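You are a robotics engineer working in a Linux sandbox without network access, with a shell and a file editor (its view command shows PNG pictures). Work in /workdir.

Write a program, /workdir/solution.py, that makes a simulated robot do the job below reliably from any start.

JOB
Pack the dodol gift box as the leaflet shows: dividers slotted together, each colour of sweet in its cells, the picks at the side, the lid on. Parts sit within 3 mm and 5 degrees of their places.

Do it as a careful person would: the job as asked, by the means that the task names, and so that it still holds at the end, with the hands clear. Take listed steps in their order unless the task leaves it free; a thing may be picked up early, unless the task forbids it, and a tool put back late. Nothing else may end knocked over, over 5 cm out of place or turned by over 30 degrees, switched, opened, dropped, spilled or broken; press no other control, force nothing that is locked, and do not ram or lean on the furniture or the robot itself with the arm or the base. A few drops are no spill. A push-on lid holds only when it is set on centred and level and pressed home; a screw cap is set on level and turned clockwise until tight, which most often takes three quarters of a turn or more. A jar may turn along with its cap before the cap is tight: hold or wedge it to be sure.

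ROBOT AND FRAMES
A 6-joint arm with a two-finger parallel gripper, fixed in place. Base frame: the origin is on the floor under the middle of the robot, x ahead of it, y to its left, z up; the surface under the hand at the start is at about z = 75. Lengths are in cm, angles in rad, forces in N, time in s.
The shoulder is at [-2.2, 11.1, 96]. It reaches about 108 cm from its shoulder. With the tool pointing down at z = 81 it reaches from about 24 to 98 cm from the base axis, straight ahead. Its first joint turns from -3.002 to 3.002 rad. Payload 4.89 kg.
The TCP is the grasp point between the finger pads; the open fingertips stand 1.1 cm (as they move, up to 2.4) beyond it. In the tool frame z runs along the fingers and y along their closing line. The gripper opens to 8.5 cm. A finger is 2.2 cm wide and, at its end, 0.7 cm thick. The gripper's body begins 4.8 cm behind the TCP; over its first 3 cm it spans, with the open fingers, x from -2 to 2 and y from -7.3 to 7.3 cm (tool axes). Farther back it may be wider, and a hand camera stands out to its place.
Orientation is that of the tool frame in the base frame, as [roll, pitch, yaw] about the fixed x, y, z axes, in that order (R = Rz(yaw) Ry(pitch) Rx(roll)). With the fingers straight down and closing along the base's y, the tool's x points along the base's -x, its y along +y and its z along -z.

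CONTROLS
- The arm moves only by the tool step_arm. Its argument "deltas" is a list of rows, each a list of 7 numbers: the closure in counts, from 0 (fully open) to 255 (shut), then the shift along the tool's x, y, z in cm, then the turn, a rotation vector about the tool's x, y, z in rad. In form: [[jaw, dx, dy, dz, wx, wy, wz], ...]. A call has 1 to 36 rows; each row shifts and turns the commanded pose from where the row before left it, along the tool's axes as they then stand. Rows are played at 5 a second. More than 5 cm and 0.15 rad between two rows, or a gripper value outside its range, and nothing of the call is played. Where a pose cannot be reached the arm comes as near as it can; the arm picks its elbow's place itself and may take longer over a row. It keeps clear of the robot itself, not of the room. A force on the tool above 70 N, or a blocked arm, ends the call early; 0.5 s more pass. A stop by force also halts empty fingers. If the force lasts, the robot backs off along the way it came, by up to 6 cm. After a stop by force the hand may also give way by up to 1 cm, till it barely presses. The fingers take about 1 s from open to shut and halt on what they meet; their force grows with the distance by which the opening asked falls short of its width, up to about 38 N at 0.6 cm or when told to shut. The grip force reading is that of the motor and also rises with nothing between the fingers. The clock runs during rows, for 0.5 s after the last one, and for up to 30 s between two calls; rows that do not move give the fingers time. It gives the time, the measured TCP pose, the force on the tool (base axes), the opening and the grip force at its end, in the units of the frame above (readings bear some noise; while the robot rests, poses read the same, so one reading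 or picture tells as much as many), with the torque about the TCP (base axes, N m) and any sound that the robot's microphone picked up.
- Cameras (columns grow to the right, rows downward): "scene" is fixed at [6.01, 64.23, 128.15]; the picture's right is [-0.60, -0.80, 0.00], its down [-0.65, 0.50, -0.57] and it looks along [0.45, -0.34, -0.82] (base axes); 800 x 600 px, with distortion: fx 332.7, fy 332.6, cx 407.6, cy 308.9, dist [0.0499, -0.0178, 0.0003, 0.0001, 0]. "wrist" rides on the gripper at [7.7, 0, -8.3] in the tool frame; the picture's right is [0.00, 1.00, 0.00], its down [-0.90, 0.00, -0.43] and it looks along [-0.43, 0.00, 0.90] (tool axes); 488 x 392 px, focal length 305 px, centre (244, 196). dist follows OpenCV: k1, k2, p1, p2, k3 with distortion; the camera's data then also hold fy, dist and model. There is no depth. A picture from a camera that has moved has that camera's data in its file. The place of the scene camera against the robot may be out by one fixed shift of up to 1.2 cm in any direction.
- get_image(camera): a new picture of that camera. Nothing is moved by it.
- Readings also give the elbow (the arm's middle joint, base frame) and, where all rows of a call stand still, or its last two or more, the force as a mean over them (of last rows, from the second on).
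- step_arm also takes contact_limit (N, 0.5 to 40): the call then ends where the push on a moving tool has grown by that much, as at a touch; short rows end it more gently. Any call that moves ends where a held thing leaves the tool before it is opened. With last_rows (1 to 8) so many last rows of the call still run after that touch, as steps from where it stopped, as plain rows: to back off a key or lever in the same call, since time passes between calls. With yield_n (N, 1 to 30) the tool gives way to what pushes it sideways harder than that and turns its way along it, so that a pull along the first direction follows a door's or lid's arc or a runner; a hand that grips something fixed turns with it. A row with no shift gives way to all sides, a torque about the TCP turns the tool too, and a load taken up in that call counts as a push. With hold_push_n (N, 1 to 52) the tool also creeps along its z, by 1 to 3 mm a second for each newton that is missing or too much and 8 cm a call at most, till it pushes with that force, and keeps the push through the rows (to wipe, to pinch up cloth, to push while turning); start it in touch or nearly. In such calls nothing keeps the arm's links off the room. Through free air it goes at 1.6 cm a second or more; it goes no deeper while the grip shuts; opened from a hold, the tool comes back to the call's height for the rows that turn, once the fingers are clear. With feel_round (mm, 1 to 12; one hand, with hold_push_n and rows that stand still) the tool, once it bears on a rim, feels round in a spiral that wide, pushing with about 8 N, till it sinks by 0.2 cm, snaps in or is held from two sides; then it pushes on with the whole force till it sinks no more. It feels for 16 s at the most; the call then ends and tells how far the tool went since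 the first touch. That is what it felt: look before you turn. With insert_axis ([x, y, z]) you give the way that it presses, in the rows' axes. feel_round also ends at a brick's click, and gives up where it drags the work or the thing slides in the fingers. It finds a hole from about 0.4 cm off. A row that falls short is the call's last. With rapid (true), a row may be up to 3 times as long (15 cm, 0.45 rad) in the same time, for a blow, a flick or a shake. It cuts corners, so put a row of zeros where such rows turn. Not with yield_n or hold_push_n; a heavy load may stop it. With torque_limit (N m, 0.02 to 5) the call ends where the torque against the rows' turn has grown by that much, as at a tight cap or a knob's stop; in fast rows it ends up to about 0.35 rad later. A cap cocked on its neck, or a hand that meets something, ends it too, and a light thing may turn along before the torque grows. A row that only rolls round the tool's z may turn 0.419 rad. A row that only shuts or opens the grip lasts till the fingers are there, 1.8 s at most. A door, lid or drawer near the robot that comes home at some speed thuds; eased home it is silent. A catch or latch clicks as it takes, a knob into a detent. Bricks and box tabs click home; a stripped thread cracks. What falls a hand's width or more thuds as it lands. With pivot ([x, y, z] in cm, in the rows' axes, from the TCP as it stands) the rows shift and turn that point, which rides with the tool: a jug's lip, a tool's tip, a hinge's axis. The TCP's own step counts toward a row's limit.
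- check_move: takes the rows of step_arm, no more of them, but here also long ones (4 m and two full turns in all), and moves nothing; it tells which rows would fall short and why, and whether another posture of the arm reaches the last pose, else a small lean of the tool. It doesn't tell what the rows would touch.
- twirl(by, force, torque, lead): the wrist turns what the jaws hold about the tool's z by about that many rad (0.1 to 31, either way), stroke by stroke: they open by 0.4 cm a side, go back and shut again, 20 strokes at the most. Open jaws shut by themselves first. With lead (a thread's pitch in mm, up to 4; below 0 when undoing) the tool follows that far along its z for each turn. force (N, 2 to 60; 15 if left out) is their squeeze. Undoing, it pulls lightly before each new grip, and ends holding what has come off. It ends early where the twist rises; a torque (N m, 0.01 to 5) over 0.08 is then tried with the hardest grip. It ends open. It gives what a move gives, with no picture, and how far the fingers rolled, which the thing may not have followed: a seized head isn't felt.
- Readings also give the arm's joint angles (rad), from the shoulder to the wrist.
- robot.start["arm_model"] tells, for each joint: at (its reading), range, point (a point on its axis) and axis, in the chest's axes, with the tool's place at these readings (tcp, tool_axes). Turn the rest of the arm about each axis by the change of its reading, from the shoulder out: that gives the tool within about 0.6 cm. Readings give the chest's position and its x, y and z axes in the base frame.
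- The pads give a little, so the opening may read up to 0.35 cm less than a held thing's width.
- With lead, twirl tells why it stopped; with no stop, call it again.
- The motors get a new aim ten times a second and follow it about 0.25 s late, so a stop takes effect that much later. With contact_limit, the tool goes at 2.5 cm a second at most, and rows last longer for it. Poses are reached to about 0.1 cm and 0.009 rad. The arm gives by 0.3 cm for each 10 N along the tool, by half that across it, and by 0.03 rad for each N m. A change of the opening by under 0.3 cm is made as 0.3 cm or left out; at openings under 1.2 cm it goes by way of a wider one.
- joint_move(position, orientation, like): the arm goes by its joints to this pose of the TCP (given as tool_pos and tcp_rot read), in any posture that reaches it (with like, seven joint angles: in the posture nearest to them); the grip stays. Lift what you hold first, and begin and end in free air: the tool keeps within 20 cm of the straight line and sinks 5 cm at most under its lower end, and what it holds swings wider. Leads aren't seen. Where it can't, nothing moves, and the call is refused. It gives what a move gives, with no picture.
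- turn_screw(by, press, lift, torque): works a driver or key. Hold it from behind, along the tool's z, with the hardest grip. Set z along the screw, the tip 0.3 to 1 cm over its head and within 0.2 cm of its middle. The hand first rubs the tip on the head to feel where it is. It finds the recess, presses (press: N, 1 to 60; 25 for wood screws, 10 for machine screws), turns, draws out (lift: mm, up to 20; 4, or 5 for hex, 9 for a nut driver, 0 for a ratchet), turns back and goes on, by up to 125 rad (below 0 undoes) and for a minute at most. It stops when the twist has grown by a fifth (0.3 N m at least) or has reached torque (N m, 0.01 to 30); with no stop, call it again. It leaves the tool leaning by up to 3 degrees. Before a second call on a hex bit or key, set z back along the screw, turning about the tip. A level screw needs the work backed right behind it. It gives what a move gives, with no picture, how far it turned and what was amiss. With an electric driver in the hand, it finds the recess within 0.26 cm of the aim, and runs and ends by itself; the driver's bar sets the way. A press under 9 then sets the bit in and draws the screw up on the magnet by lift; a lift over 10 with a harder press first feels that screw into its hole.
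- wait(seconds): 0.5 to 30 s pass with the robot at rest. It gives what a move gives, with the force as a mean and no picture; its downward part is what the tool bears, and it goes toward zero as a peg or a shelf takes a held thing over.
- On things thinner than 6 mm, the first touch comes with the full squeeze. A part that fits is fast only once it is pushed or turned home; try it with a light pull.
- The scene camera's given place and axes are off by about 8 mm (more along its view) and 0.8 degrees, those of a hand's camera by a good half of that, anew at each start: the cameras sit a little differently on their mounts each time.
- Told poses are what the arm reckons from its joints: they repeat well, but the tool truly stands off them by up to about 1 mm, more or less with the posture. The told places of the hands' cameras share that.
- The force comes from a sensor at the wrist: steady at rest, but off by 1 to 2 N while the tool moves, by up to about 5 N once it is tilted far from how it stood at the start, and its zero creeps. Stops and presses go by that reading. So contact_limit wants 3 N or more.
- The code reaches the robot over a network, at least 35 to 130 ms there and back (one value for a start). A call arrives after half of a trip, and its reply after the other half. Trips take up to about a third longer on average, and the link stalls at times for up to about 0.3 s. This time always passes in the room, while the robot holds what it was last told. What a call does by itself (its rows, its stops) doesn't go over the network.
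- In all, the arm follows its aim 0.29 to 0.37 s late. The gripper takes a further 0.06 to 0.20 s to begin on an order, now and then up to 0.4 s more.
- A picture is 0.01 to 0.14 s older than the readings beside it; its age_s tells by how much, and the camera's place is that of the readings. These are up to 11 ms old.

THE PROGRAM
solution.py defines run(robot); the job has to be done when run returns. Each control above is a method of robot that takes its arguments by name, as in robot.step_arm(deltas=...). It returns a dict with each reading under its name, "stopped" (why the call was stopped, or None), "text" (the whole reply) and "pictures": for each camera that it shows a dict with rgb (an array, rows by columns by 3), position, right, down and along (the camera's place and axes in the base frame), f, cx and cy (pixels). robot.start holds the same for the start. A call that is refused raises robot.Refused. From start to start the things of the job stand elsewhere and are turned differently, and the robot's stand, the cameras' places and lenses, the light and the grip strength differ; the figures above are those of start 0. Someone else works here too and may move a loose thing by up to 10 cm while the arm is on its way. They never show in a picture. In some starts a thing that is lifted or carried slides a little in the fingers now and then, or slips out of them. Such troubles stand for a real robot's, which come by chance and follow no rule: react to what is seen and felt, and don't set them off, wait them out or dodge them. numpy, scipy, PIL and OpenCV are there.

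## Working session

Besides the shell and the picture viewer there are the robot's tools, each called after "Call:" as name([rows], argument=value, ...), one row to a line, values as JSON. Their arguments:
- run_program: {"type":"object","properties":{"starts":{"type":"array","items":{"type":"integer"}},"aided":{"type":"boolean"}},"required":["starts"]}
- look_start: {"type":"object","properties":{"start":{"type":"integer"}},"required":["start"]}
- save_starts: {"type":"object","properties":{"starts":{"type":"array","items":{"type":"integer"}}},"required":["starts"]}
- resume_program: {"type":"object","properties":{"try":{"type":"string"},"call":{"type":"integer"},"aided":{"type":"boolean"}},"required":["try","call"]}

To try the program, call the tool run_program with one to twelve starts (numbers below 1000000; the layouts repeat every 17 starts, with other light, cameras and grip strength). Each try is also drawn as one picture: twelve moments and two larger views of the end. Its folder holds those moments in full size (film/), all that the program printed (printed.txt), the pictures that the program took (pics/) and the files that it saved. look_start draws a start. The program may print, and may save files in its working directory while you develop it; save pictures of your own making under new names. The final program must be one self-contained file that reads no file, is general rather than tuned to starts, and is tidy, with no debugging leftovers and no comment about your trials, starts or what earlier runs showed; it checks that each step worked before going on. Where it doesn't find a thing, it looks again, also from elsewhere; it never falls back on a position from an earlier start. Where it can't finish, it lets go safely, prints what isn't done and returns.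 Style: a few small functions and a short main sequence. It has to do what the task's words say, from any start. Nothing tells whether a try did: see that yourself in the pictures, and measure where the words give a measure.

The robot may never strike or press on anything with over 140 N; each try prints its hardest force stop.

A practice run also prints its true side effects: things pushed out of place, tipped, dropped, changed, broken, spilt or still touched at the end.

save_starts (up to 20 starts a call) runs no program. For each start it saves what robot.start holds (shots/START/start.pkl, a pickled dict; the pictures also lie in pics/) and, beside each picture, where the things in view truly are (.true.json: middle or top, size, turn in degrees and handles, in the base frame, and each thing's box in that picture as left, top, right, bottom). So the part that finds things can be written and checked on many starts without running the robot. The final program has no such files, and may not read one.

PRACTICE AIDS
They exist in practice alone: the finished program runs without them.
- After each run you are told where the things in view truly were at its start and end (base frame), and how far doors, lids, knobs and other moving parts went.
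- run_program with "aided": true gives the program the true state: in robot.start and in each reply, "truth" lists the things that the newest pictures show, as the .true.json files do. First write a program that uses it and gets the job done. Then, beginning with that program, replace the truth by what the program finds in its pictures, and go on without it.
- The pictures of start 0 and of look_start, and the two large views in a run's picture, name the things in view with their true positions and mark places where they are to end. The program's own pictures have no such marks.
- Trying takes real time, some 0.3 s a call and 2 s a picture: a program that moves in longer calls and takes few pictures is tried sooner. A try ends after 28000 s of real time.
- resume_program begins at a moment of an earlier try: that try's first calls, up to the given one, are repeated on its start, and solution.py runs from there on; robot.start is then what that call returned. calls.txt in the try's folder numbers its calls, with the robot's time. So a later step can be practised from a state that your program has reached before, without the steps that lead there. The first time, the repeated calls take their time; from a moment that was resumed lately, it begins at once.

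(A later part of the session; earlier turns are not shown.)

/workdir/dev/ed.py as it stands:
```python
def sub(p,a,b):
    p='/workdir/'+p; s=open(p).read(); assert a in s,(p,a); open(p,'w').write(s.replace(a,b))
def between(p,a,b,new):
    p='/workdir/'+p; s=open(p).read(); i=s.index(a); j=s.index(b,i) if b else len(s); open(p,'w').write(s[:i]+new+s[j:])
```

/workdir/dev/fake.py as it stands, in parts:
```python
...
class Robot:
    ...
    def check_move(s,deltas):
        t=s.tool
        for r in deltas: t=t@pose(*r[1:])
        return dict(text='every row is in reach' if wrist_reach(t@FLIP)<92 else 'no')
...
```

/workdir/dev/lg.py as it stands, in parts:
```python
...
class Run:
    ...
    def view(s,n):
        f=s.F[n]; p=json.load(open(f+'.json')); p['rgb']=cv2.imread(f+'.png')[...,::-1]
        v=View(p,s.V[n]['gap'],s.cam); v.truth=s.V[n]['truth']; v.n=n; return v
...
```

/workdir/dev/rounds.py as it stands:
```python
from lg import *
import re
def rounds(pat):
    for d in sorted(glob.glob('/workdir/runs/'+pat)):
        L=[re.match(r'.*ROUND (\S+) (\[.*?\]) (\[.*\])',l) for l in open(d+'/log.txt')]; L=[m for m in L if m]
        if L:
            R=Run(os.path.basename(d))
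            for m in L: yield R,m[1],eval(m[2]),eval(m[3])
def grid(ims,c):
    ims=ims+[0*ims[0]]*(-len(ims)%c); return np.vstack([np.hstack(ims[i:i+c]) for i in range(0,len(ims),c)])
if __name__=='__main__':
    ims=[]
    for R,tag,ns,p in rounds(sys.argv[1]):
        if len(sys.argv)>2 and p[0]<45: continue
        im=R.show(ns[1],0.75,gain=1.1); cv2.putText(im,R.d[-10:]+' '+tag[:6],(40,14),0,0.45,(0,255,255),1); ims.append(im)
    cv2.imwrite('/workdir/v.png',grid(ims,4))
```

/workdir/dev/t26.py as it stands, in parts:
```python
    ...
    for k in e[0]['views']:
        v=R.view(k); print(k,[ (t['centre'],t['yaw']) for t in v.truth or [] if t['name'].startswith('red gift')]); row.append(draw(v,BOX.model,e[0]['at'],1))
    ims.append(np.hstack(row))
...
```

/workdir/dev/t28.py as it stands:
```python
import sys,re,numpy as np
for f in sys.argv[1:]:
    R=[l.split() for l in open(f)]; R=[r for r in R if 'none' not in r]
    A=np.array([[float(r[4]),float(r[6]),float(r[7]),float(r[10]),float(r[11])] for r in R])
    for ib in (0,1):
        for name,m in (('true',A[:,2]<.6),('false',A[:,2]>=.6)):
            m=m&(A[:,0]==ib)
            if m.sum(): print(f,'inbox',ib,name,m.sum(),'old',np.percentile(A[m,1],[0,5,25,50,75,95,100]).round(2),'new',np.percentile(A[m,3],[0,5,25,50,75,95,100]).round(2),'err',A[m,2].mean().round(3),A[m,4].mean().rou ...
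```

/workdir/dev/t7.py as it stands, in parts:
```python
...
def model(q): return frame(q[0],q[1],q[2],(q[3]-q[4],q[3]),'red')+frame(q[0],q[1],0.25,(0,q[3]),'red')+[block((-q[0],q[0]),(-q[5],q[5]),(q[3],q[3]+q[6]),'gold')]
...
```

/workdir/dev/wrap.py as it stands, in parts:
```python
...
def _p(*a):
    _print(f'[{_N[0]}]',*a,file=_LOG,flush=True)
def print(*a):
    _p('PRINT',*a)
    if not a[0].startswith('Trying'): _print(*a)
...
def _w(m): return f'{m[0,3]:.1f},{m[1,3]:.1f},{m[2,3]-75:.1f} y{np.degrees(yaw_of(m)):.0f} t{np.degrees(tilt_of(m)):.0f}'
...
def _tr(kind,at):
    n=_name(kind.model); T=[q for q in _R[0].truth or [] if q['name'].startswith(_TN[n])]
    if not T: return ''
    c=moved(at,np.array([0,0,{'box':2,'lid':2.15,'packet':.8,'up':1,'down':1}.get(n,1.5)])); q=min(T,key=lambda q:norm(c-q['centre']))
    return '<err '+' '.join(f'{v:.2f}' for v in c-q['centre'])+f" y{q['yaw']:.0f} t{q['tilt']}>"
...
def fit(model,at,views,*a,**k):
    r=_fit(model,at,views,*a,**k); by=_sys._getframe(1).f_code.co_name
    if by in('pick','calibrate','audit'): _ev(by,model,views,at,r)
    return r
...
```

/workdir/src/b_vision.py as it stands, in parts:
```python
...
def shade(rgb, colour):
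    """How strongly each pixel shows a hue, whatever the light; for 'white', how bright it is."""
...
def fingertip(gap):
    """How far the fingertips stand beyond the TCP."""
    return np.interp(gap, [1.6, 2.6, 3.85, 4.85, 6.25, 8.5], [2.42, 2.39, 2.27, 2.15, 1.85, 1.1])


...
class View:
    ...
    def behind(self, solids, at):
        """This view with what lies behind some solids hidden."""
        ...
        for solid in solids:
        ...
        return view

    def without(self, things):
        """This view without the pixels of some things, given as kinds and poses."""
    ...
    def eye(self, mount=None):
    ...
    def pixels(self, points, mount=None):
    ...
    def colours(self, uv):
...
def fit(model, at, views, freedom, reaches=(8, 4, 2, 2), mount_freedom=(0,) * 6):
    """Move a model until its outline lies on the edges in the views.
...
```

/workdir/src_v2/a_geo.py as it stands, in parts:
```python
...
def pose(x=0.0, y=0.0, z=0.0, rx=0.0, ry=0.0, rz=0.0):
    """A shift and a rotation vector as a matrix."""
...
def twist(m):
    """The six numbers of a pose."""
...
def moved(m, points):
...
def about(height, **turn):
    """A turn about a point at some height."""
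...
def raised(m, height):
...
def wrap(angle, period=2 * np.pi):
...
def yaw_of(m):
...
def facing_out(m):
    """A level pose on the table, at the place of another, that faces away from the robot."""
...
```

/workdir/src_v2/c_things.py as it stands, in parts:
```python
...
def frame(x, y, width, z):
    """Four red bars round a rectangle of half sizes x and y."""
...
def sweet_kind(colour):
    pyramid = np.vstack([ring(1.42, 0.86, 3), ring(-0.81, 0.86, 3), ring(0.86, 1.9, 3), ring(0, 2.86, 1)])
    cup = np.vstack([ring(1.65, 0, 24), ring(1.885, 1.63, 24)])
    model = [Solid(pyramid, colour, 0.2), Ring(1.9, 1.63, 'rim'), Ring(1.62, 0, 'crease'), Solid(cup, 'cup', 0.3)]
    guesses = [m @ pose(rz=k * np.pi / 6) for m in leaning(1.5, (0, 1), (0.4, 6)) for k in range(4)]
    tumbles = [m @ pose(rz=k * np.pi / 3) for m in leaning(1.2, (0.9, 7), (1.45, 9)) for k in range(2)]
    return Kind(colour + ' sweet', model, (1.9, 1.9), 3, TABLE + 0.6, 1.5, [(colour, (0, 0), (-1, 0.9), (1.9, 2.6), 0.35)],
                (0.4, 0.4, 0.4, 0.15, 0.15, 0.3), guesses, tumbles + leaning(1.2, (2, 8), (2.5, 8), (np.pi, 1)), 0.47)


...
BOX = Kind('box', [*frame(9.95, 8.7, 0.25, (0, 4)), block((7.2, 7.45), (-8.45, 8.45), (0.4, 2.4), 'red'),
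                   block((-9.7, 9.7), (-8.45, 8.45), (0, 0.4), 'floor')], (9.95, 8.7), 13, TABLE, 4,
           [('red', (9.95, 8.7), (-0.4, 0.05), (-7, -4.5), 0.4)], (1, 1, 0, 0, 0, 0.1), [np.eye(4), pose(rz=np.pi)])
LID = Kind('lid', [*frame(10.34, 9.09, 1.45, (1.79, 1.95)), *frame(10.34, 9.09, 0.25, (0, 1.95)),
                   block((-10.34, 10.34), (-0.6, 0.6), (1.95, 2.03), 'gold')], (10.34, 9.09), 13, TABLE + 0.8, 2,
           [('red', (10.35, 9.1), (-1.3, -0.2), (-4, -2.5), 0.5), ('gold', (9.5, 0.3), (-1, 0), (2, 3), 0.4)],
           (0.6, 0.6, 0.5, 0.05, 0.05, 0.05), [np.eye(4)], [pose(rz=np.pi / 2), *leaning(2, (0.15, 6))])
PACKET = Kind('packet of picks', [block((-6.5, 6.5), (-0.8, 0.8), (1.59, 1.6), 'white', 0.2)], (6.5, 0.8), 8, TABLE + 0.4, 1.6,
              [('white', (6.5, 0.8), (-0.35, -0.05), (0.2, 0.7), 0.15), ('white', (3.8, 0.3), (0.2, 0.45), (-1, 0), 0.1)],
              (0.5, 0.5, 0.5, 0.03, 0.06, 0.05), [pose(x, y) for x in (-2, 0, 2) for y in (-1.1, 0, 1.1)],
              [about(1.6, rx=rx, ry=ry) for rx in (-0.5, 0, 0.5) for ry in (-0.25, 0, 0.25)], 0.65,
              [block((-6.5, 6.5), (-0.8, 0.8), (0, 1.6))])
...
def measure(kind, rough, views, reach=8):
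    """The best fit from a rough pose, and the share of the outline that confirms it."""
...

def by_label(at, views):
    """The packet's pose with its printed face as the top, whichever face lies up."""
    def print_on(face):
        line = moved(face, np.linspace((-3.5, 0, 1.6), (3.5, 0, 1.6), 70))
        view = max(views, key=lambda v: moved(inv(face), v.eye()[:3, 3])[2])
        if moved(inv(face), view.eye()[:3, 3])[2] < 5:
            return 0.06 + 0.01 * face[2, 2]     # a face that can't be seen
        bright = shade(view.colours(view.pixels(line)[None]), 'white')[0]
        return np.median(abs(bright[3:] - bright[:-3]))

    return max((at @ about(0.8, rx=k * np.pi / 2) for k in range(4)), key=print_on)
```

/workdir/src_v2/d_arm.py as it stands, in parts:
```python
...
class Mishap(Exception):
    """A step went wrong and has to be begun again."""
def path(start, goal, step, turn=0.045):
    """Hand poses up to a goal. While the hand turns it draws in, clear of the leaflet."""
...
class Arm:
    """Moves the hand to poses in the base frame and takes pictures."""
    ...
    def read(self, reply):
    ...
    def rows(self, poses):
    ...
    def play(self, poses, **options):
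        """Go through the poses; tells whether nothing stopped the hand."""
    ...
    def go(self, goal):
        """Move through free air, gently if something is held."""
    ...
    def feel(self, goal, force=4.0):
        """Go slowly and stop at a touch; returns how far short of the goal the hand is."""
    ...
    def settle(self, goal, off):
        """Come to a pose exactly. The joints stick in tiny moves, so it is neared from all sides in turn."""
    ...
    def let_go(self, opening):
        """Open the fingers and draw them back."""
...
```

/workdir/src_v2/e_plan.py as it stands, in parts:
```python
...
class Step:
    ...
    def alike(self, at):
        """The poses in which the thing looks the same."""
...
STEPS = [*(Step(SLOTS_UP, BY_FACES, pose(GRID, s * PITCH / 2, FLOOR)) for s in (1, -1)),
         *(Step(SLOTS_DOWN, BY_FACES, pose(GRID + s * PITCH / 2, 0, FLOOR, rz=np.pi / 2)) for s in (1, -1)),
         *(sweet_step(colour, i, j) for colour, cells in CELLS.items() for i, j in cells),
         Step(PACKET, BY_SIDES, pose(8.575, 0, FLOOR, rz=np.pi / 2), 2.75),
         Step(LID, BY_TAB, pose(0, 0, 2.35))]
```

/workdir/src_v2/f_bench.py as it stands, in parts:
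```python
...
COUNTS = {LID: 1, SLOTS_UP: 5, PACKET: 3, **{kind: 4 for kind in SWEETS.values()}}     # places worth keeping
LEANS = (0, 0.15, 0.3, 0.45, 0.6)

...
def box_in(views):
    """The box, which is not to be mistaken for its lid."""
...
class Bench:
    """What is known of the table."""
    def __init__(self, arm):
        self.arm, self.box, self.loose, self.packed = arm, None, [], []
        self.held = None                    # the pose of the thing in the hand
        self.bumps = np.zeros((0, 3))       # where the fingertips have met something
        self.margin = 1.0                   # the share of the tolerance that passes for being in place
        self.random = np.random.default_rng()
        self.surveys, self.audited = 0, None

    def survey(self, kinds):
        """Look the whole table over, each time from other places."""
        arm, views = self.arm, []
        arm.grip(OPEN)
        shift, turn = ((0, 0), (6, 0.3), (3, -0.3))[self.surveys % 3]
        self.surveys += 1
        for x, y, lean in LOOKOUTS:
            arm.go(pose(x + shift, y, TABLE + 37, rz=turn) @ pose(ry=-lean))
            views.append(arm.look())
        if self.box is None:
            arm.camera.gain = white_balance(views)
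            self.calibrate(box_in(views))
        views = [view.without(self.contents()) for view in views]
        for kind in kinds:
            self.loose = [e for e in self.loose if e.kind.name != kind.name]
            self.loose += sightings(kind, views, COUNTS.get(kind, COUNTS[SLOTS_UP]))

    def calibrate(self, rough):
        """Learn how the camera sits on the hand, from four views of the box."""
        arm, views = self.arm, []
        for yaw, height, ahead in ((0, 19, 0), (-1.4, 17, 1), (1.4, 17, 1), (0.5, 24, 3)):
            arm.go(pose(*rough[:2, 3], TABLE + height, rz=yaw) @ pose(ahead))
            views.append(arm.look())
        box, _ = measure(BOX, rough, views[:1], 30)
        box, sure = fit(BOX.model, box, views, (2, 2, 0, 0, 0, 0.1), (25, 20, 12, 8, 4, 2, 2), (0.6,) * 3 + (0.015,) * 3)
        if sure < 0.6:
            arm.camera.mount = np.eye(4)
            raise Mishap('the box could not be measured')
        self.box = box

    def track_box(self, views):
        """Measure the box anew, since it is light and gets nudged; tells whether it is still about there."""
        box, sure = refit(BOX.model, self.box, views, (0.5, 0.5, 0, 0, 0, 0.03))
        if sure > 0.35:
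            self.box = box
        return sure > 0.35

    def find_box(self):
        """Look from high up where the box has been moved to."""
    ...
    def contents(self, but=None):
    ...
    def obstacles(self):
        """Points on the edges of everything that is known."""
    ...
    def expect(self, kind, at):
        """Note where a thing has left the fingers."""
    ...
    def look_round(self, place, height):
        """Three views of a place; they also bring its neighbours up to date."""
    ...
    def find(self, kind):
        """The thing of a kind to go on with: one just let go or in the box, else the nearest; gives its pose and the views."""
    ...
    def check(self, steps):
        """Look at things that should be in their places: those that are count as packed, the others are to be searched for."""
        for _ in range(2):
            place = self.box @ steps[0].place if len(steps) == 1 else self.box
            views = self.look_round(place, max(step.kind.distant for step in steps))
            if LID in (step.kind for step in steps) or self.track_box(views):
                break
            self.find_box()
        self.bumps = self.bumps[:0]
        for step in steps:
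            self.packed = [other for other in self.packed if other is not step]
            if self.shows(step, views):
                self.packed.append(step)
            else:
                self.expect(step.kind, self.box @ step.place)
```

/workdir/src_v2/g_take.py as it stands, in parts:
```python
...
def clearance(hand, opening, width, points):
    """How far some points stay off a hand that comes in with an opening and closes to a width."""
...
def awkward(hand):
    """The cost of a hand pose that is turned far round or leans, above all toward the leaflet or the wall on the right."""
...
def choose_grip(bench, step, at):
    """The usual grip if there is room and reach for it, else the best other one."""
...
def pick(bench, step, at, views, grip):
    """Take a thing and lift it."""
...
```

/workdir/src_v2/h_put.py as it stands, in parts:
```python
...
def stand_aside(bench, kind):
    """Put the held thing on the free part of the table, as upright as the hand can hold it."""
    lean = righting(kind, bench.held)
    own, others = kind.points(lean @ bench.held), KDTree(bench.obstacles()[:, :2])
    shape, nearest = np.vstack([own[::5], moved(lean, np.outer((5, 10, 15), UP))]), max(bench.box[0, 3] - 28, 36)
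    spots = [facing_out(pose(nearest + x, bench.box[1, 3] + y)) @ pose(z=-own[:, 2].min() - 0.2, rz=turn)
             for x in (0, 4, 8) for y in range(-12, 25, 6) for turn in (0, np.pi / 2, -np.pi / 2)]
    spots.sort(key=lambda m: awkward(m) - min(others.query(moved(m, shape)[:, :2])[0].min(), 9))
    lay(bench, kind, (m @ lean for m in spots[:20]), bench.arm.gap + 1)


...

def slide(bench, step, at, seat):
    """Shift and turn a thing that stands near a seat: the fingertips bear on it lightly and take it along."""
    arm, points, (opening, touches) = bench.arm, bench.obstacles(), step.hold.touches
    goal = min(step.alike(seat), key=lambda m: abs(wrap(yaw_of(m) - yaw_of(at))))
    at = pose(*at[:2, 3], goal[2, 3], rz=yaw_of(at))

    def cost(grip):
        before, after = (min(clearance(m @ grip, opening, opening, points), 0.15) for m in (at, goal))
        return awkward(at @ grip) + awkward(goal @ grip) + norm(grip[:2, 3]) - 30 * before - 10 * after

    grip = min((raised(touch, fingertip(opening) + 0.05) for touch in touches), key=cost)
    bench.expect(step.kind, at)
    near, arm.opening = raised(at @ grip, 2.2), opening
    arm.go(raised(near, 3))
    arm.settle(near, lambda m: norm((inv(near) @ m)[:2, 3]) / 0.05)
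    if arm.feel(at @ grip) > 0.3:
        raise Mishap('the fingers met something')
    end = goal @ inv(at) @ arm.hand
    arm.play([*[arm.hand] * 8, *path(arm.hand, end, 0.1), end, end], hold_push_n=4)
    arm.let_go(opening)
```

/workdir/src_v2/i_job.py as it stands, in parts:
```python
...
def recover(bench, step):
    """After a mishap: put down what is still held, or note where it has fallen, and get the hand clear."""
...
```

```bash
cd /workdir/dev; export OMP_NUM_THREADS=1; awk '$8>=0.6 && $11>0.6' o3.txt | awk 'NR%3==0' | head -20; awk '$8>=0.6 && $11>0.66' o1.txt; cat > t29.py <<'E'
from rounds import *
for d in sorted(glob.glob('/workdir/runs/02[36]_*')):
    R=Run(os.path.basename(d)); box=None; k=0
    for e in R.ev:
        if e['name']=='box': box=e['at'] if e['sure']>.35 else box
        if e['by']!='shows' or e['name']!='packet': continue
        k+=1
        if k>3: break
        V=[R.view(k) for k in e['views']]; W=[v.behind(BOX.model[:5],box) for v in V]; seat=e['init']
        T=[q for v in V for q in v.truth or [] if q['name'].startswith('bamboo')]; B=[q for v in V for q in v.truth or [] if q['name'].startswith('red gift')]
        tb=pose(*B[0]['centre'][:2],75,rz=np.radians(B[0]['yaw'])); print(os.path.basename(d),e['n'],'true',moved(inv(tb@STEPS[13].place),np.array(T[0]['centre'])).round(2),T[0]['tilt'])
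        for name,K,views in (('old',PACKET,V),('occ',PACKET,W),('occ+fix',replace(PACKET,freedom=(.5,.3,.2,0,.03,.03),guesses=[pose(x) for x in (-1.5,0,1.5)]),W)):
            at,s=measure(K,seat,views,6); t=twist(inv(seat)@at@pose(z=.8)); print('   ',name,f'{s:.2f}',t[:3].round(2),np.degrees(t[3:]).round(1))
E
python3 t29.py
```

```text
_start0 157 down inbox 0 old 0.72 0.67 t8/180  new 0.65 0.69 t8/180
_start0 359 down inbox 0 old 0.73 0.67 t8/180  new 0.66 0.71 t8/180
_start1 70 up inbox 0 old 0.73 0.69 t171/180  new 0.67 0.70 t171/180
_start5 72 up inbox 0 old 0.71 0.64 t171/180  new 0.65 0.64 t171/180
_start0 39 down inbox 0 old 0.75 0.68 t8/180  new 0.69 0.69 t8/180
_start0 102 down inbox 0 old 0.84 none  new 0.81 none
start12 77 up inbox 0 old 0.69 0.75 t172/180  new 0.62 0.77 t172/180
start13 75 up inbox 0 old 0.72 0.85 t171/180  new 0.64 0.85 t171/180
start13 142 up inbox 0 old 0.71 0.90 t172/180  new 0.63 0.91 t172/180
start13 159 up inbox 0 old 0.69 0.84 t171/180  new 0.62 0.84 t171/180
start15 51 up inbox 0 old 0.84 none  new 0.83 none
start15 94 up inbox 0 old 0.71 0.78 t171/180  new 0.64 0.79 t171/180
start16 289 down inbox 0 old 0.83 none  new 0.80 none
start14 928 packet inbox 1 old 0.76 0.79 t20/0  new 0.80 0.44 t20/0
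start14 1047 packet inbox 1 old 0.79 0.65 t20/0  new 0.86 0.37 t20/0
start14 1066 packet inbox 1 old 0.78 0.81 t21/0  new 0.77 0.54 t21/0
start14 1085 packet inbox 1 old 0.78 0.78 t21/0  new 0.83 0.48 t21/0
start14 1104 packet inbox 1 old 0.79 0.69 t21/0  new 0.86 0.41 t21/0
start14 1166 packet inbox 1 old 0.80 0.68 t20/0  new 0.84 0.41 t20/0
_start8 1413 packet inbox 0 old 0.76 14.09 t5/180  new 0.67 14.08 t6/180
023_start1 698 true [0.14 0.32 0.8 ] 0
    old 0.86 [0.05 0.18 0.81] [-1.8 -0.2  0.7]
    occ 0.97 [0.05 0.2  0.78] [-0.7  0.1  0.9]
    occ+fix 0.97 [0.05 0.2  0.78] [-0.   0.1  0.9]
023_start1 707 true [0.14 0.32 0.8 ] 0
    old 0.86 [0.06 0.17 0.82] [-1.6 -0.1  0.8]
    occ 0.99 [0.05 0.19 0.8 ] [-0.4 -0.   0.9]
    occ+fix 0.99 [0.05 0.19 0.8 ] [-0.   0.   0.9]
023_start1 723 true [0.13 0.22 0.8 ] 0
    old 0.80 [0.03 0.1  0.86] [-2.  -0.4  0.7]
    occ 0.97 [0.02 0.14 0.81] [ 0.4 -0.1  0.8]
    occ+fix 0.97 [0.02 0.14 0.81] [ 0.  -0.1  0.8]
023_start2 764 true [0.2  0.06 0.8 ] 0
    old 0.94 [0.15 0.1  0.82] [ 3.  -0.  -0.2]
    occ 0.94 [0.15 0.09 0.81] [ 2.5 -0.  -0.2]
    occ+fix 0.96 [0.15 0.06 0.77] [-0.  -0.1 -0.2]
023_start2 773 true [0.2  0.06 0.8 ] 0
    old 0.97 [0.14 0.04 0.75] [ 0.9  0.  -0.3]
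    occ 0.99 [0.14 0.04 0.75] [ 0.2 -0.  -0.3]
    occ+fix 0.99 [0.14 0.04 0.75] [ 0.  -0.  -0.3]
023_start5 747 true [0.05 0.2  0.8 ] 0
    old 0.91 [0.06 0.21 0.84] [-0.7  0.   0.7]
    occ 0.93 [0.05 0.24 0.81] [2.5 0.1 0.7]
    occ+fix 0.92 [0.05 0.21 0.82] [-0.   0.1  0.7]
023_start5 756 true [0.05 0.2  0.8 ] 0
    old 0.91 [0.07 0.21 0.89] [-0.3 -0.4  0.6]
    occ 0.93 [0.06 0.25 0.85] [ 3.2 -0.1  0.7]
    occ+fix 0.93 [0.06 0.21 0.86] [ 0.  -0.3  0.6]
023_start5 772 true [-0.09  0.16  0.8 ] 0
    old 0.92 [-0.01  0.13  0.84] [-0.6 -0.3  0.7]
    occ 0.96 [-0.02  0.15  0.82] [ 1.5 -0.1  0.7]
    occ+fix 0.95 [-0.02  0.14  0.82] [-0.  -0.2  0.7]
023_start9 668 true [0.14 0.06 0.8 ] 0
    old 0.95 [ 0.07 -0.06  0.84] [-3.8  0.2  0.1]
    occ 0.98 [ 0.08 -0.02  0.8 ] [-0.2  0.1  0.1]
    occ+fix 0.98 [ 0.08 -0.02  0.8 ] [0.  0.1 0.1]
023_start9 677 true [0.14 0.06 0.8 ] 0
    old 0.96 [0.07 0.01 0.82] [1.7 0.1 0. ]
    occ 0.96 [0.07 0.01 0.82] [1.6 0.1 0. ]
    occ+fix 0.97 [ 0.07 -0.01  0.81] [0.  0.1 0. ]
026_start12 865 true [-0.03  0.08  0.8 ] 0
    old 0.94 [-0.01  0.04  0.91] [-0.9 -0.2 -0.7]
    occ 0.94 [-0.01  0.04  0.91] [-0.9 -0.2 -0.7]
    occ+fix 0.94 [-0.01  0.05  0.92] [-0.  -0.2 -0.7]
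026_start12 874 true [-0.03  0.08  0.8 ] 0
    old 0.97 [ 0.01 -0.02  0.86] [-3.  -0.1 -0.8]
    occ 0.97 [ 0.01 -0.    0.87] [-2.1 -0.1 -0.8]
    occ+fix 0.95 [0.01 0.04 0.9 ] [ 0.  -0.1 -0.8]
026_start14 919 true [0.03 0.01 0.8 ] 0
    old 0.76 [ 0.09 -0.15  0.98] [-13.6  -0.5  -0.1]
    occ 0.98 [0.08 0.01 0.79] [ 0.9 -0.   0.1]
    occ+fix 0.98 [ 0.08 -0.    0.8 ] [ 0.  -0.1  0.1]
026_start14 928 true [0.03 0.01 0.8 ] 0
    old 0.76 [ 0.08 -0.11  0.92] [-11.9  -0.2  -0. ]
    occ 0.96 [0.07 0.   0.8 ] [ 0.6 -0.1  0.1]
    occ+fix 0.96 [ 0.07 -0.01  0.81] [ 0.  -0.1  0.1]
026_start14 947 true [0.03 0.01 0.8 ] 0
    old 0.78 [ 0.07 -0.14  0.94] [-16.1  -0.2  -0.1]
    occ 0.99 [0.07 0.01 0.77] [ 0.5 -0.1  0.1]
    occ+fix 0.99 [0.07 0.01 0.77] [ 0.  -0.1  0.1]
026_start16 1202 true [-0.49  0.03  0.8 ] 90
    old 0.91 [-0.55  0.11  0.93] [ 2.  -0.3 -0.2]
    occ 0.91 [-0.55  0.1   0.92] [ 1.9 -0.3 -0.2]
    occ+fix 0.93 [-0.55  0.07  0.88] [-0.  -0.3 -0.2]
026_start16 1218 true [-0.1  -0.04  0.8 ] 90
    old 0.94 [-0.14 -0.06  0.82] [ 0.7 -0.1 -0.2]
    occ 0.94 [-0.14 -0.07  0.8 ] [ 0.3 -0.2 -0.2]
    occ+fix 0.94 [-0.14 -0.07  0.8 ] [-0.  -0.2 -0.2]
026_start16 1227 true [-0.1  -0.04  0.8 ] 90
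    old 0.96 [-0.11 -0.05  0.83] [-0.3  0.  -0.3]
    occ 0.97 [-0.11 -0.07  0.81] [-0.6  0.1 -0.3]
    occ+fix 0.96 [-0.11 -0.06  0.82] [ 0.   0.1 -0.3]
026_start3 1247 true [-0.06  0.37  0.8 ] 0
    old 0.88 [-0.05  0.21  0.9 ] [-4.6 -0.2 -0.1]
    occ 0.96 [-0.05  0.27  0.79] [-1.7  0.1 -0. ]
    occ+fix 0.95 [-0.05  0.3   0.76] [ 0.   0.1 -0. ]
026_start3 1256 true [-0.06  0.37  0.8 ] 0
    old 0.77 [-0.06  0.11  1.14] [-5.8  0.5  0.2]
    occ 0.92 [-0.03  0.24  0.91] [ 0.  -0.8 -0.3]
    occ+fix 0.92 [-0.03  0.24  0.91] [ 0.  -0.7 -0.3]
026_start3 1272 true [-0.06  0.37  0.8 ] 0
    old 0.88 [-0.04  0.22  0.87] [-3.6  0.   0. ]
    occ 0.96 [-0.05  0.26  0.82] [-1.7  0.   0. ]
    occ+fix 0.96 [-0.05  0.27  0.81] [-0.  0.  0.]
026_start8 1226 true [ 5.6  -5.56  0.4 ] 180
    old 0.63 [ 1.74 -0.   -0.07] [-29.9   0.3   0.2]
    occ 0.66 [-2.49  0.33 -0.72] [-0.4  0.2 -0. ]
    occ+fix 0.74 [-1.92  0.34 -0.73] [ 0.  -0.1 -0.1]
```

```bash
cd /workdir/dev; export OMP_NUM_THREADS=1; python3 t27.py '026_*' shows brown,green,purple occ > o1.txt & python3 t27.py '026_*' examine brown,green,purple occ > o2.txt; wait; python3 t28.py o1.txt o2.txt; awk '$8<0.6 && $11<0.56' o2.txt | head -50
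```

```text
o1.txt inbox 1 true 192 old [0.54 0.6  0.66 0.7  0.73 0.76 0.78] new [0.56 0.6  0.66 0.7  0.73 0.76 0.8 ] err 0.122 0.122
o1.txt inbox 1 false 4 old [0.18 0.18 0.18 0.19 0.2  0.2  0.2 ] new [0.15 0.15 0.16 0.16 0.16 0.18 0.18] err 1.47 1.445
o2.txt inbox 0 true 152 old [0.48 0.59 0.64 0.67 0.72 0.77 0.82] new [0.48 0.58 0.63 0.66 0.71 0.76 0.82] err 0.13 0.13
o2.txt inbox 0 false 2 old [0.48 0.48 0.48 0.48 0.48 0.48 0.48] new [0.41 0.41 0.42 0.44 0.45 0.46 0.46] err 10.77 10.82
o2.txt inbox 1 true 88 old [0.5  0.55 0.62 0.67 0.72 0.76 0.78] new [0.51 0.59 0.63 0.67 0.72 0.76 0.8 ] err 0.154 0.15
o2.txt inbox 1 false 8 old [0.47 0.47 0.48 0.55 0.59 0.64 0.66] new [0.27 0.28 0.32 0.36 0.37 0.41 0.43] err 3.935 3.884
start12 687 purple inbox 0 old 0.56 0.06 t1/0  new 0.55 0.06 t1/0
start13 1009 purple inbox 0 old 0.50 0.12 t75/76  new 0.50 0.13 t75/76
start14 345 brown inbox 1 old 0.50 0.26 t64/68  new 0.51 0.17 t66/68
start15 548 green inbox 0 old 0.50 0.16 t138/141  new 0.53 0.16 t137/141
start16 964 purple inbox 0 old 0.48 0.09 t75/76  new 0.48 0.08 t75/76
_start3 557 brown inbox 0 old 0.54 0.16 t141/141  new 0.53 0.16 t141/141
_start3 685 brown inbox 0 old 0.55 0.17 t143/141  new 0.55 0.17 t143/141
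```

```bash
cd /workdir && PYTHONPATH=dev python3 - <<'E'
from ed import *
p='src/c_things.py'
sub(p,'''           [('red', (9.95, 8.7), (-0.4, 0.05), (-7, -4.5), 0.4)], (1, 1, 0, 0, 0, 0.1), [np.eye(4), pose(rz=np.pi)])
''','''           [('red', (9.95, 8.7), (-0.4, 0.05), (-7, -4.5), 0.4)], (1, 1, 0, 0, 0, 0.1), [pose(rz=k * np.pi / 2) for k in range(4)])
BOX.body = BOX.model + frame(9.95, 8.7, 0.25, (2, 3))
''')
sub(p,"for ry in (-0.25, 0, 0.25)], 0.65,","for ry in (-0.25, 0, 0.25)], 0.72,")
sub(p,"(np.pi, 1)), 0.47)","(np.pi, 1)), 0.46)")
p='src/f_bench.py'
sub(p,'''        box, _ = measure(BOX, rough, views[:1], 30)
''','''        box, _ = max((measure(BOX, pose(x, y) @ rough, views[:1], 24) for x, y in product((-2, 0, 2), repeat=2)),
                     key=lambda f: f[1])
''')
sub(p,"if sure < 0.6:\n            arm.camera.mount","if sure < 0.72:\n            arm.camera.mount")
sub(p,"views = [view.without(self.contents()) for view in views]\n        fits","views = [view.behind(BOX.model, self.box).without(self.contents()) for view in views]\n        fits")
sub(p,'''        for _ in range(2):
            place = self.box @ steps[0].place if len(steps) == 1 else self.box
            views = self.look_round(place, max(step.kind.distant for step in steps))
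            if LID in (step.kind for step in steps) or self.track_box(views):
                break
            self.find_box()
''','''        covered = LID in (step.kind for step in steps)
        for _ in range(2):
            place = self.box @ steps[0].place if len(steps) == 1 else self.box
            views = self.look_round(place, max(step.kind.distant for step in steps))
            if covered or self.track_box(views):
                break
            self.find_box()
        views = views if covered else [view.behind(BOX.model, self.box) for view in views]
''')
E
cd dev; cat > t30.py <<'E'
from rounds import *
for d in sorted(glob.glob('/workdir/runs/'+sys.argv[1])):
    if not os.path.exists(d+'/log.pkl'): continue
    try: R=Run(os.path.basename(d))
    except Exception as e: print(d,e); continue
    e=[e for e in R.ev if e['by']=='calibrate']
    if not e: continue
    mount=R.cam.mount; R.cam.mount=np.eye(4); ns=list(R.V); t=time.time()
    rough=box_in([R.view(n) for n in ns[:6]]); views=[R.view(n) for n in e[0]['views']]; t1=time.time()
    F=sorted((measure(BOX, pose(x, y) @ rough, views[:1], 24) for x, y in product((-2, 0, 2), repeat=2)),key=lambda f:-f[1]); box=F[0][0]
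    box, sure = fit(BOX.model, box, views, (2, 2, 0, 0, 0, 0.1), (25, 20, 12, 8, 4, 2, 2), (0.6,) * 3 + (0.015,) * 3)
    print(os.path.basename(d),f'{sure:.2f}',[round(q['sure'],2) for q in e],twist(inv(e[-1]['at'])@box)[[0,1,5]].round(2),'rough',twist(inv(e[-1]['at'])@rough)[[0,1,5]].round(1),np.round([f[1] for f in F],2),f'{t1-t:.0f}s {time.time()-t1:.0f}s',flush=True)
E
export OMP_NUM_THREADS=1; python3 t30.py '026_*' > o1.txt & (python3 t30.py '023_*';python3 t30.py '019_*') > o2.txt; wait; cat o1.txt o2.txt
```

```text
026_start12 0.92 [np.float64(0.92)] [-0.  0.  0.] rough [ 0.3 -0.6 -0. ] [0.82 0.81 0.81 0.81 0.8  0.8  0.8  0.58 0.58] 7s 1s
026_start13 0.56 [np.float64(0.57), np.float64(0.93)] [-3.11  0.02  3.13] rough [-0.1 -1.3  3.1] [0.51 0.51 0.49 0.48 0.46 0.46 0.4  0.4  0.33] 6s 1s
026_start14 0.91 [np.float64(0.92)] [ 0. -0.  0.] rough [ 0.5  0.1 -0. ] [0.92 0.92 0.92 0.92 0.92 0.69 0.69 0.69 0.68] 7s 1s
026_start15 0.91 [np.float64(0.51), np.float64(0.94)] [ 0.02 -0.01 -0.02] rough [-1.1 -1.5 -1.6] [0.68 0.68 0.68 0.68 0.48 0.45 0.45 0.44 0.44] 7s 1s
026_start16 0.94 [np.float64(0.94)] [ 0.  0. -0.] rough [-0.3 -0.5 -0. ] [0.59 0.59 0.59 0.59 0.59 0.59 0.59 0.36 0.34] 7s 1s
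026_start3 0.91 [np.float64(0.89)] [ 0.  0. -0.] rough [0.4 0.2 0. ] [0.7  0.69 0.66 0.53 0.53 0.52 0.52 0.52 0.52] 7s 1s
026_start6 0.93 [np.float64(0.93)] [-0. -0.  0.] rough [-0.3  0.6  0. ] [0.69 0.69 0.68 0.68 0.66 0.66 0.55 0.5  0.44] 7s 1s
026_start8 0.92 [np.float64(0.92)] [ 0.  0. -0.] rough [-0.6 -0.7  0. ] [0.85 0.85 0.85 0.84 0.57 0.56 0.56 0.55 0.55] 7s 1s
023_start0 0.95 [np.float64(0.95)] [-0.  0. -0.] rough [ 0.5 -0.4 -0. ] [0.71 0.71 0.71 0.71 0.71 0.71 0.62 0.62 0.49] 7s 1s
023_start1 0.50 [np.float64(0.89)] [ 3.1  -0.03 -0.  ] rough [ 0.7  0.5 -0. ] [0.55 0.54 0.54 0.54 0.54 0.54 0.52 0.48 0.48] 6s 1s
023_start2 0.92 [np.float64(0.93)] [-0.  0.  0.] rough [ 0.4  0.4 -0. ] [0.83 0.83 0.83 0.83 0.83 0.83 0.62 0.61 0.61] 7s 1s
023_start5 0.49 [np.float64(0.9)] [1.17 1.22 1.56] rough [-0.1  0.4 -0. ] [0.55 0.55 0.54 0.53 0.53 0.53 0.52 0.4  0.37] 7s 1s
023_start6 0.93 [np.float64(0.93)] [ 0. -0.  0.] rough [-0.3  0.6  0. ] [0.68 0.68 0.68 0.68 0.66 0.66 0.53 0.51 0.44] 7s 1s
023_start9 0.94 [np.float64(0.93)] [0. 0. 0.] rough [-0.2  0.5  0. ] [0.71 0.71 0.7  0.7  0.7  0.7  0.65 0.65 0.48] 7s 1s
019_start10 0.95 [np.float64(0.95)] [-0. -0.  0.] rough [-0.1 -0.6 -0. ] [0.9  0.9  0.9  0.9  0.9  0.9  0.66 0.66 0.66] 7s 1s
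019_start11 0.92 [np.float64(0.92)] [-0. -0. -0.] rough [-0.2 -0.   0. ] [0.81 0.81 0.81 0.81 0.81 0.81 0.81 0.62 0.61] 7s 1s
019_start4 0.92 [np.float64(0.91)] [ 0. -0.  0.] rough [ 0.3 -0.3  0. ] [0.6  0.6  0.6  0.6  0.6  0.6  0.44 0.38 0.37] 6s 1s
019_start7 0.95 [np.float64(0.96)] [0. 0. 0.] rough [-0.2  0.7  0. ] [0.86 0.86 0.86 0.86 0.86 0.69 0.66 0.65 0.65] 7s 1s
```

```bash
cd /workdir/dev; cat > t31.py <<'E'
from rounds import *
for d in sorted(glob.glob('/workdir/runs/02[36]_*'))+sorted(glob.glob('/workdir/runs/019_*')):
    R=Run(os.path.basename(d)); k=0
    for e in R.ev:
        if e['by']!='examine' or e['name']!='packet' or e['sure']<.85: continue
        k+=1
        if k>3: break
        views=[R.view(k) for k in e['views']]; at=e['at']; out=[]
        for q in range(4):
            face=at @ about(0.8, rx=q * np.pi / 2); line = moved(face, np.linspace((-3.5, 0, 1.6), (3.5, 0, 1.6), 70))
            view = max(views, key=lambda v: moved(inv(face), v.eye()[:3, 3])[2]); h=moved(inv(face), view.eye()[:3, 3])[2]
            bright = shade(view.colours(view.pixels(line)[None]), 'white')[0]; out.append(f'{np.median(abs(bright[3:] - bright[:-3])):.3f}@{h:.0f}' if h>2 else '-')
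        T=[q for v in views for q in v.truth or [] if q['name'].startswith('bamboo')]
        print(os.path.basename(d),e['n'],f"{e['sure']:.2f}",T and T[0]['tilt'],out)
E
python3 t31.py
```

```text
023_start1 663 0.98 9 ['0.286@27', '-', '-', '0.028@10']
023_start2 725 0.99 0 ['0.498@25', '-', '-', '0.034@14']
023_start5 719 0.98 6 ['0.413@26', '-', '-', '0.033@10']
023_start5 756 0.94 0 ['0.314@25', '0.034@8', '-', '0.034@7']
023_start5 772 0.95 0 ['0.354@25', '0.042@7', '-', '0.023@8']
023_start9 617 0.98 9 ['0.307@26', '-', '-', '0.050@9']
023_start9 640 0.98 6 ['0.370@25', '-', '-', '0.017@12']
026_start12 836 0.98 5 ['0.239@26', '0.037@2', '-', '0.026@9']
026_start13 1255 0.97 13 ['0.312@27', '-', '-', '0.059@9']
026_start13 1280 0.99 90 ['0.013@26', '0.098@6', '-', '0.033@9']
026_start13 1305 0.99 90 ['0.014@27', '0.096@7', '-', '0.033@9']
026_start14 859 0.98 0 ['0.279@24', '-', '-', '0.016@14']
026_start14 884 0.98 0 ['0.340@24', '-', '-', '0.024@13']
026_start16 1176 0.98 0 ['0.309@26', '-', '-', '0.022@11']
026_start16 1202 0.95 90 ['0.020@25', '-', '-', '0.044@14']
026_start16 1218 0.96 90 ['0.018@25', '-', '-', '0.029@14']
026_start3 1212 0.97 7 ['0.311@26', '-', '-', '0.032@9']
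026_start3 1272 0.88 0 ['0.411@24', '-', '-', '0.013@15']
026_start3 1305 0.87 0 ['0.369@24', '-', '-', '0.018@15']
026_start8 1201 0.97 4 ['0.281@25', '0.019@7', '-', '0.033@8']
026_start8 1226 0.94 180 ['0.005@25', '0.063@6', '-', '0.017@5']
019_start10 927 0.95 0 ['0.392@24', '-', '-', '0.023@10']
019_start11 760 0.98 0 ['0.218@25', '0.062@2', '-', '0.025@9']
019_start4 911 0.97 8 ['0.405@26', '-', '-', '0.051@9']
019_start4 952 0.95 0 ['0.420@25', '-', '-', '0.110@14']
019_start4 972 0.97 0 ['0.471@25', '-', '-', '0.101@15']
019_start7 899 0.97 0 ['0.253@25', '-', '-', '0.023@11']
```

```bash
cd /workdir && PYTHONPATH=dev python3 - <<'E'
from ed import *
p='src/f_bench.py'
between(p,"        box, _ = max((measure(BOX, pose(x, y)","    def track_box",'''        tries = []
        for guess, x in product(BOX.guesses, (-1.5, 0, 1.5)):
            box, sure = fit(BOX.model, rough @ guess @ pose(x), views, (2, 2, 0, 0, 0, 0.1), (25, 20, 12, 8, 4, 2, 2),
                            (0.6,) * 3 + (0.015,) * 3)
            tries.append((sure, box, arm.camera.mount))
            arm.camera.mount = np.eye(4)
        sure, box, mount = max(tries, key=lambda t: t[0])
        if sure < 0.72:
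            raise Mishap('the box could not be measured')
        self.box, arm.camera.mount = box, mount

''')
sub(p,"LEANS = (0, 0.15, 0.3, 0.45, 0.6)","LEANS = (0, 0.15, -0.15, 0.3, -0.3, 0.45, 0.6)")
sub(p,'''        self.margin = 1.0                   # the share of the tolerance that passes for being in place
''','''        self.margin = 1.0                   # the share of the tolerance that passes for being in place
''')
p='src/c_things.py'
s=open(p).read(); i=s.index('def by_label')
open(p,'w').write(s[:i]+'''def label_up(at, views):
    """Whether the packet's upper face is the printed one."""
    line = moved(at, np.linspace((-3.5, 0, 1.6), (3.5, 0, 1.6), 70))
    bright = np.array([shade(view.colours(view.pixels(line)[None]), 'white')[0] for view in views])
    return np.median(abs(bright[:, 3:] - bright[:, :-3]), axis=1).max() > 0.09
''')
p='src/h_put.py'
s=open(p).read(); i=s.index('def slide')
open(p,'w').write(s[:i]+'''# ---------------------------------------------------------------- moving a thing with the fingertips

def drag(arm, opening, hand, motion):
    """Set the fingertips on a thing and bear on it lightly while they make a motion."""
    near, arm.opening = raised(hand, 2.2), opening
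    arm.go(raised(near, 3))
    arm.settle(near, lambda m: norm((inv(near) @ m)[:2, 3]) / 0.05)
    if arm.feel(hand) > 0.3:
        raise Mishap('the fingers met something')
    end = motion @ arm.hand
    arm.play([*[arm.hand] * 8, *path(arm.hand, end, 0.1), end, end], hold_push_n=4)
    arm.let_go(opening)


def slide(bench, step, at, seat):
    """Shift and turn a thing that stands near a seat."""
    points, (opening, touches) = bench.obstacles(), step.hold.touches
    goal = min(step.alike(seat), key=lambda m: abs(wrap(yaw_of(m) - yaw_of(at))))
    at = pose(*at[:2, 3], goal[2, 3], rz=yaw_of(at))

    def cost(grip):
        before, after = (min(clearance(m @ grip, opening, opening, points), 0.15) for m in (at, goal))
        return awkward(at @ grip) + awkward(goal @ grip) + norm(grip[:2, 3]) - 30 * before - 10 * after

    grip = min((raised(touch, fingertip(opening) + 0.05) for touch in touches), key=cost)
    bench.expect(step.kind, at)
    drag(bench.arm, opening, at @ grip, goal @ inv(at))


def roll_over(bench, at):
    """Roll the packet on to its next face, like a pencil, and always the same way round."""
    at = pose(*at[:3, 3], rz=wrap(yaw_of(at) + 0.8, np.pi) - 0.8)
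    hand = min((at @ pose(0, ROLL[0], 1.7 + fingertip(0), rz=turn) for turn in (0, np.pi)), key=awkward)
    bench.expect(PACKET, at @ pose(y=1.6))
    drag(bench.arm, 0, hand, at @ pose(y=ROLL[1]) @ inv(at))
''')
sub(p,"spots.sort(key=lambda m: awkward(m) - min(","spots.sort(key=lambda m: awkward(m) + bench.random.uniform(0, 1) - min(")
E
sed -i 's/^PACKET = Kind/ROLL = [0.75, 1.6]\nPACKET = Kind/' src/c_things.py
cat > dev/x18.py <<'E'
def _run(robot):
    bench=Bench(Arm(robot)); arm=bench.arm; bench.survey(COUNTS)
    near=[e for e in bench.loose if e.at[0,3]<31 and e.sure>.4]
    for e in near:
        arm.go(raised(facing_out(e.at),20)@pose(8))
        for turn, back in ((.8, 1.5), (0, 5), (-.8, 1.5)):
            for lean in (0,.15,-.15,-.3,-.45):
                m=facing_out(e.at) @ pose(ry=-lean) @ pose(rz=turn) @ pose(-back, 0, 12.9)
                _p('REACH',_w(e.at),turn,lean,_w(m),robot.check_move(deltas=arm.rows(path(arm.hand,m,8,.2)))['text'][:260].replace('\n',' '))
    for k,P in enumerate([(.75,1.6),(.75,1.6),(.9,1.5),(.6,1.8),(1.0,1.3),(.75,1.2)]):
        ROLL[:]=P
        try:
            at,views=bench.find(PACKET); _p('ROLL',P,_w(at),label_up(at,views),_tr(PACKET,at))
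            if k==3:
                grip=choose_grip(bench,STEPS[13],at); pick(bench,STEPS[13],at,views,grip); stand_aside(bench,PACKET); at,views=bench.find(PACKET); _p('ROLL table',P,_w(at),label_up(at,views),_tr(PACKET,at))
            roll_over(bench,at)
        except Mishap as m: recover(bench,STEPS[13])
    at,views=bench.find(PACKET); _p('ROLL end',_w(at),label_up(at,views),_tr(PACKET,at))
E
sed -i "s/if by in('pick','calibrate','audit')/if by in('pick','audit') or by=='calibrate' and r[1]>.7/" dev/wrap.py
./mk.sh dev/x18.py
cat > dev/t30.py <<'E'
from rounds import *
for d in sorted(glob.glob('/workdir/runs/'+sys.argv[1])):
    if not os.path.exists(d+'/log.pkl'): continue
    R=Run(os.path.basename(d)); e=[e for e in R.ev if e['by']=='calibrate']
    if not e: continue
    R.cam.mount=np.eye(4); ns=list(R.V); t=time.time()
    rough=box_in([R.view(n) for n in ns[:6]]); views=[R.view(n) for n in e[0]['views']]; t1=time.time(); T=[]
    for guess, x in product(BOX.guesses, (-1.5, 0, 1.5)):
        T.append(fit(BOX.model, rough@guess@pose(x), views, (2, 2, 0, 0, 0, 0.1), (25, 20, 12, 8, 4, 2, 2), (0.6,) * 3 + (0.015,) * 3)); R.cam.mount=np.eye(4)
    T.sort(key=lambda t:-t[1])
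    print(os.path.basename(d),twist(inv(e[-1]['at'])@T[0][0])[[0,1,5]].round(2),np.round([f[1] for f in T],2)[:7],f'{t1-t:.0f}s {time.time()-t1:.0f}s',flush=True)
E
cd dev; export OMP_NUM_THREADS=1; python3 t30.py '026_*' > o1.txt & (python3 t30.py '023_*';python3 t30.py '019_*') > o2.txt; wait; cat o1.txt o2.txt
```

```text
1362 solution.py
026_start12 [ 0.  0. -0.] [0.92 0.92 0.92 0.66 0.66 0.57 0.4 ] 7s 2s
026_start13 [ 0.01  0.01 -0.01] [0.92 0.92 0.92 0.68 0.68 0.48 0.48] 6s 2s
026_start14 [ 0.  0. -0.] [0.91 0.91 0.69 0.69 0.69 0.41 0.38] 6s 2s
026_start15 [ 0.02 -0.01 -0.02] [0.91 0.9  0.67 0.67 0.51 0.51 0.51] 7s 2s
026_start16 [ 0.  0. -0.] [0.94 0.94 0.94 0.68 0.68 0.57 0.42] 7s 2s
026_start3 [ 0. -0. -0.] [0.91 0.91 0.71 0.71 0.71 0.5  0.49] 6s 2s
026_start6 [ 0. -0.  0.] [0.93 0.93 0.93 0.65 0.65 0.52 0.51] 7s 2s
026_start8 [ 0.  0. -0.] [0.92 0.92 0.92 0.67 0.67 0.57 0.54] 7s 2s
023_start0 [-0.  0.  0.] [0.95 0.95 0.95 0.67 0.67 0.53 0.45] 7s 2s
023_start1 [-0.  0.  0.] [0.88 0.88 0.68 0.68 0.68 0.49 0.45] 6s 1s
023_start2 [-0.  0. -0.] [0.92 0.92 0.92 0.66 0.66 0.65 0.41] 6s 2s
023_start5 [-0.  0. -0.] [0.9  0.9  0.89 0.66 0.66 0.5  0.49] 7s 2s
023_start6 [0. 0. 0.] [0.93 0.93 0.93 0.65 0.65 0.52 0.52] 7s 2s
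023_start9 [-0.  0.  0.] [0.94 0.94 0.94 0.68 0.68 0.54 0.48] 6s 2s
019_start10 [-0. -0.  0.] [0.95 0.95 0.95 0.68 0.68 0.55 0.44] 7s 2s
019_start11 [-0. -0. -0.] [0.92 0.92 0.92 0.66 0.66 0.5  0.38] 7s 2s
019_start4 [-0.  0.  0.] [0.92 0.91 0.66 0.66 0.66 0.46 0.44] 6s 1s
019_start7 [0. 0. 0.] [0.95 0.95 0.95 0.69 0.69 0.58 0.51] 6s 2s
```

Call:
run_program(starts=[15,13], aided=true)

```text
start 15: the program ran to its end; ended at 315 s after 171 calls; force stops 0; side effects: none; picture: runs/027_start15/film.png
truly, at the start (base frame, cm): 
truly, at the end (base frame, cm):

start 13: the program ran to its end; ended at 315 s after 158 calls; force stops 0; side effects: none; picture: runs/027_start13/film.png
truly, at the start (base frame, cm): red gift box middle [59.5, 15.7, 77.0], turned -6.0 degrees; slotted card divider middle [47.7, 43.6, 76.8], turned -90.0 degrees; slotted card divider middle [51.7, 43.6, 76.8], turned -90.0 degrees; slotted card divider middle [55.7, 43.6, 76.8], turned -90.0 degrees; slotted card divider middle [59.7, 43.6, 76.8], turned -90.0 degrees; brown soursop sweet middle [75.2, 51.7, 77.3], turned 0.0 degrees; brown soursop sweet middle [65.2, 52.1, 77.3], turned 51.0 degrees; brown soursop sweet middle [51.8, -4.0, 77.3], turned -165.0 degrees; green pandan sweet middle [73.5, 40.5, 77.3], turned -103.0 degrees; green pandan sweet middle [64.1, 42.0, 77.3], turned 152.0 degrees; green pandan sweet middle [53.6, -16.7, 77.3], turned 9.0 degrees; purple yam sweet middle [73.8, 33.3, 77.3], turned 98.0 degrees; purple yam sweet middle [65.2, 31.3, 77.3], turned -60.0 degrees; purple yam sweet middle [51.2, -25.2, 77.3], turned 130.0 degrees; bamboo pick packet middle [44.2, -4.6, 76.5], turned 113.0 degrees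; window lid middle [66.2, -11.9, 77.9], turned -87.0 degrees
truly, at the end (base frame, cm): red gift box middle [59.5, 15.7, 77.0], turned -6.0 degrees; slotted card divider middle [47.7, 43.6, 76.8], turned -90.0 degrees; slotted card divider middle [51.7, 43.6, 76.8], turned -90.0 degrees; slotted card divider middle [55.7, 43.6, 76.8], turned -90.0 degrees; slotted card divider middle [59.7, 43.6, 76.8], turned -90.0 degrees; brown soursop sweet middle [75.2, 51.7, 77.3], turned 0.0 degrees; brown soursop sweet middle [65.2, 52.1, 77.3], turned 51.0 degrees; green pandan sweet middle [73.5, 40.5, 77.3], turned -103.0 degrees; green pandan sweet middle [64.1, 42.0, 77.3], turned 152.0 degrees; purple yam sweet middle [73.8, 33.3, 77.3], turned 98.0 degrees; purple yam sweet middle [65.2, 31.3, 77.3], turned -60.0 degrees; bamboo pick packet middle [35.9, 21.7, 75.8], turned 121.0 degrees; window lid middle [66.2, -11.9, 77.9], turned -87.0 degrees; gift box parts board middle [60.7, 43.6, 75.8], turned -90.0 degrees; gift box parts board middle [60.7, -12.2, 75.4], turned -87.0 degrees
```

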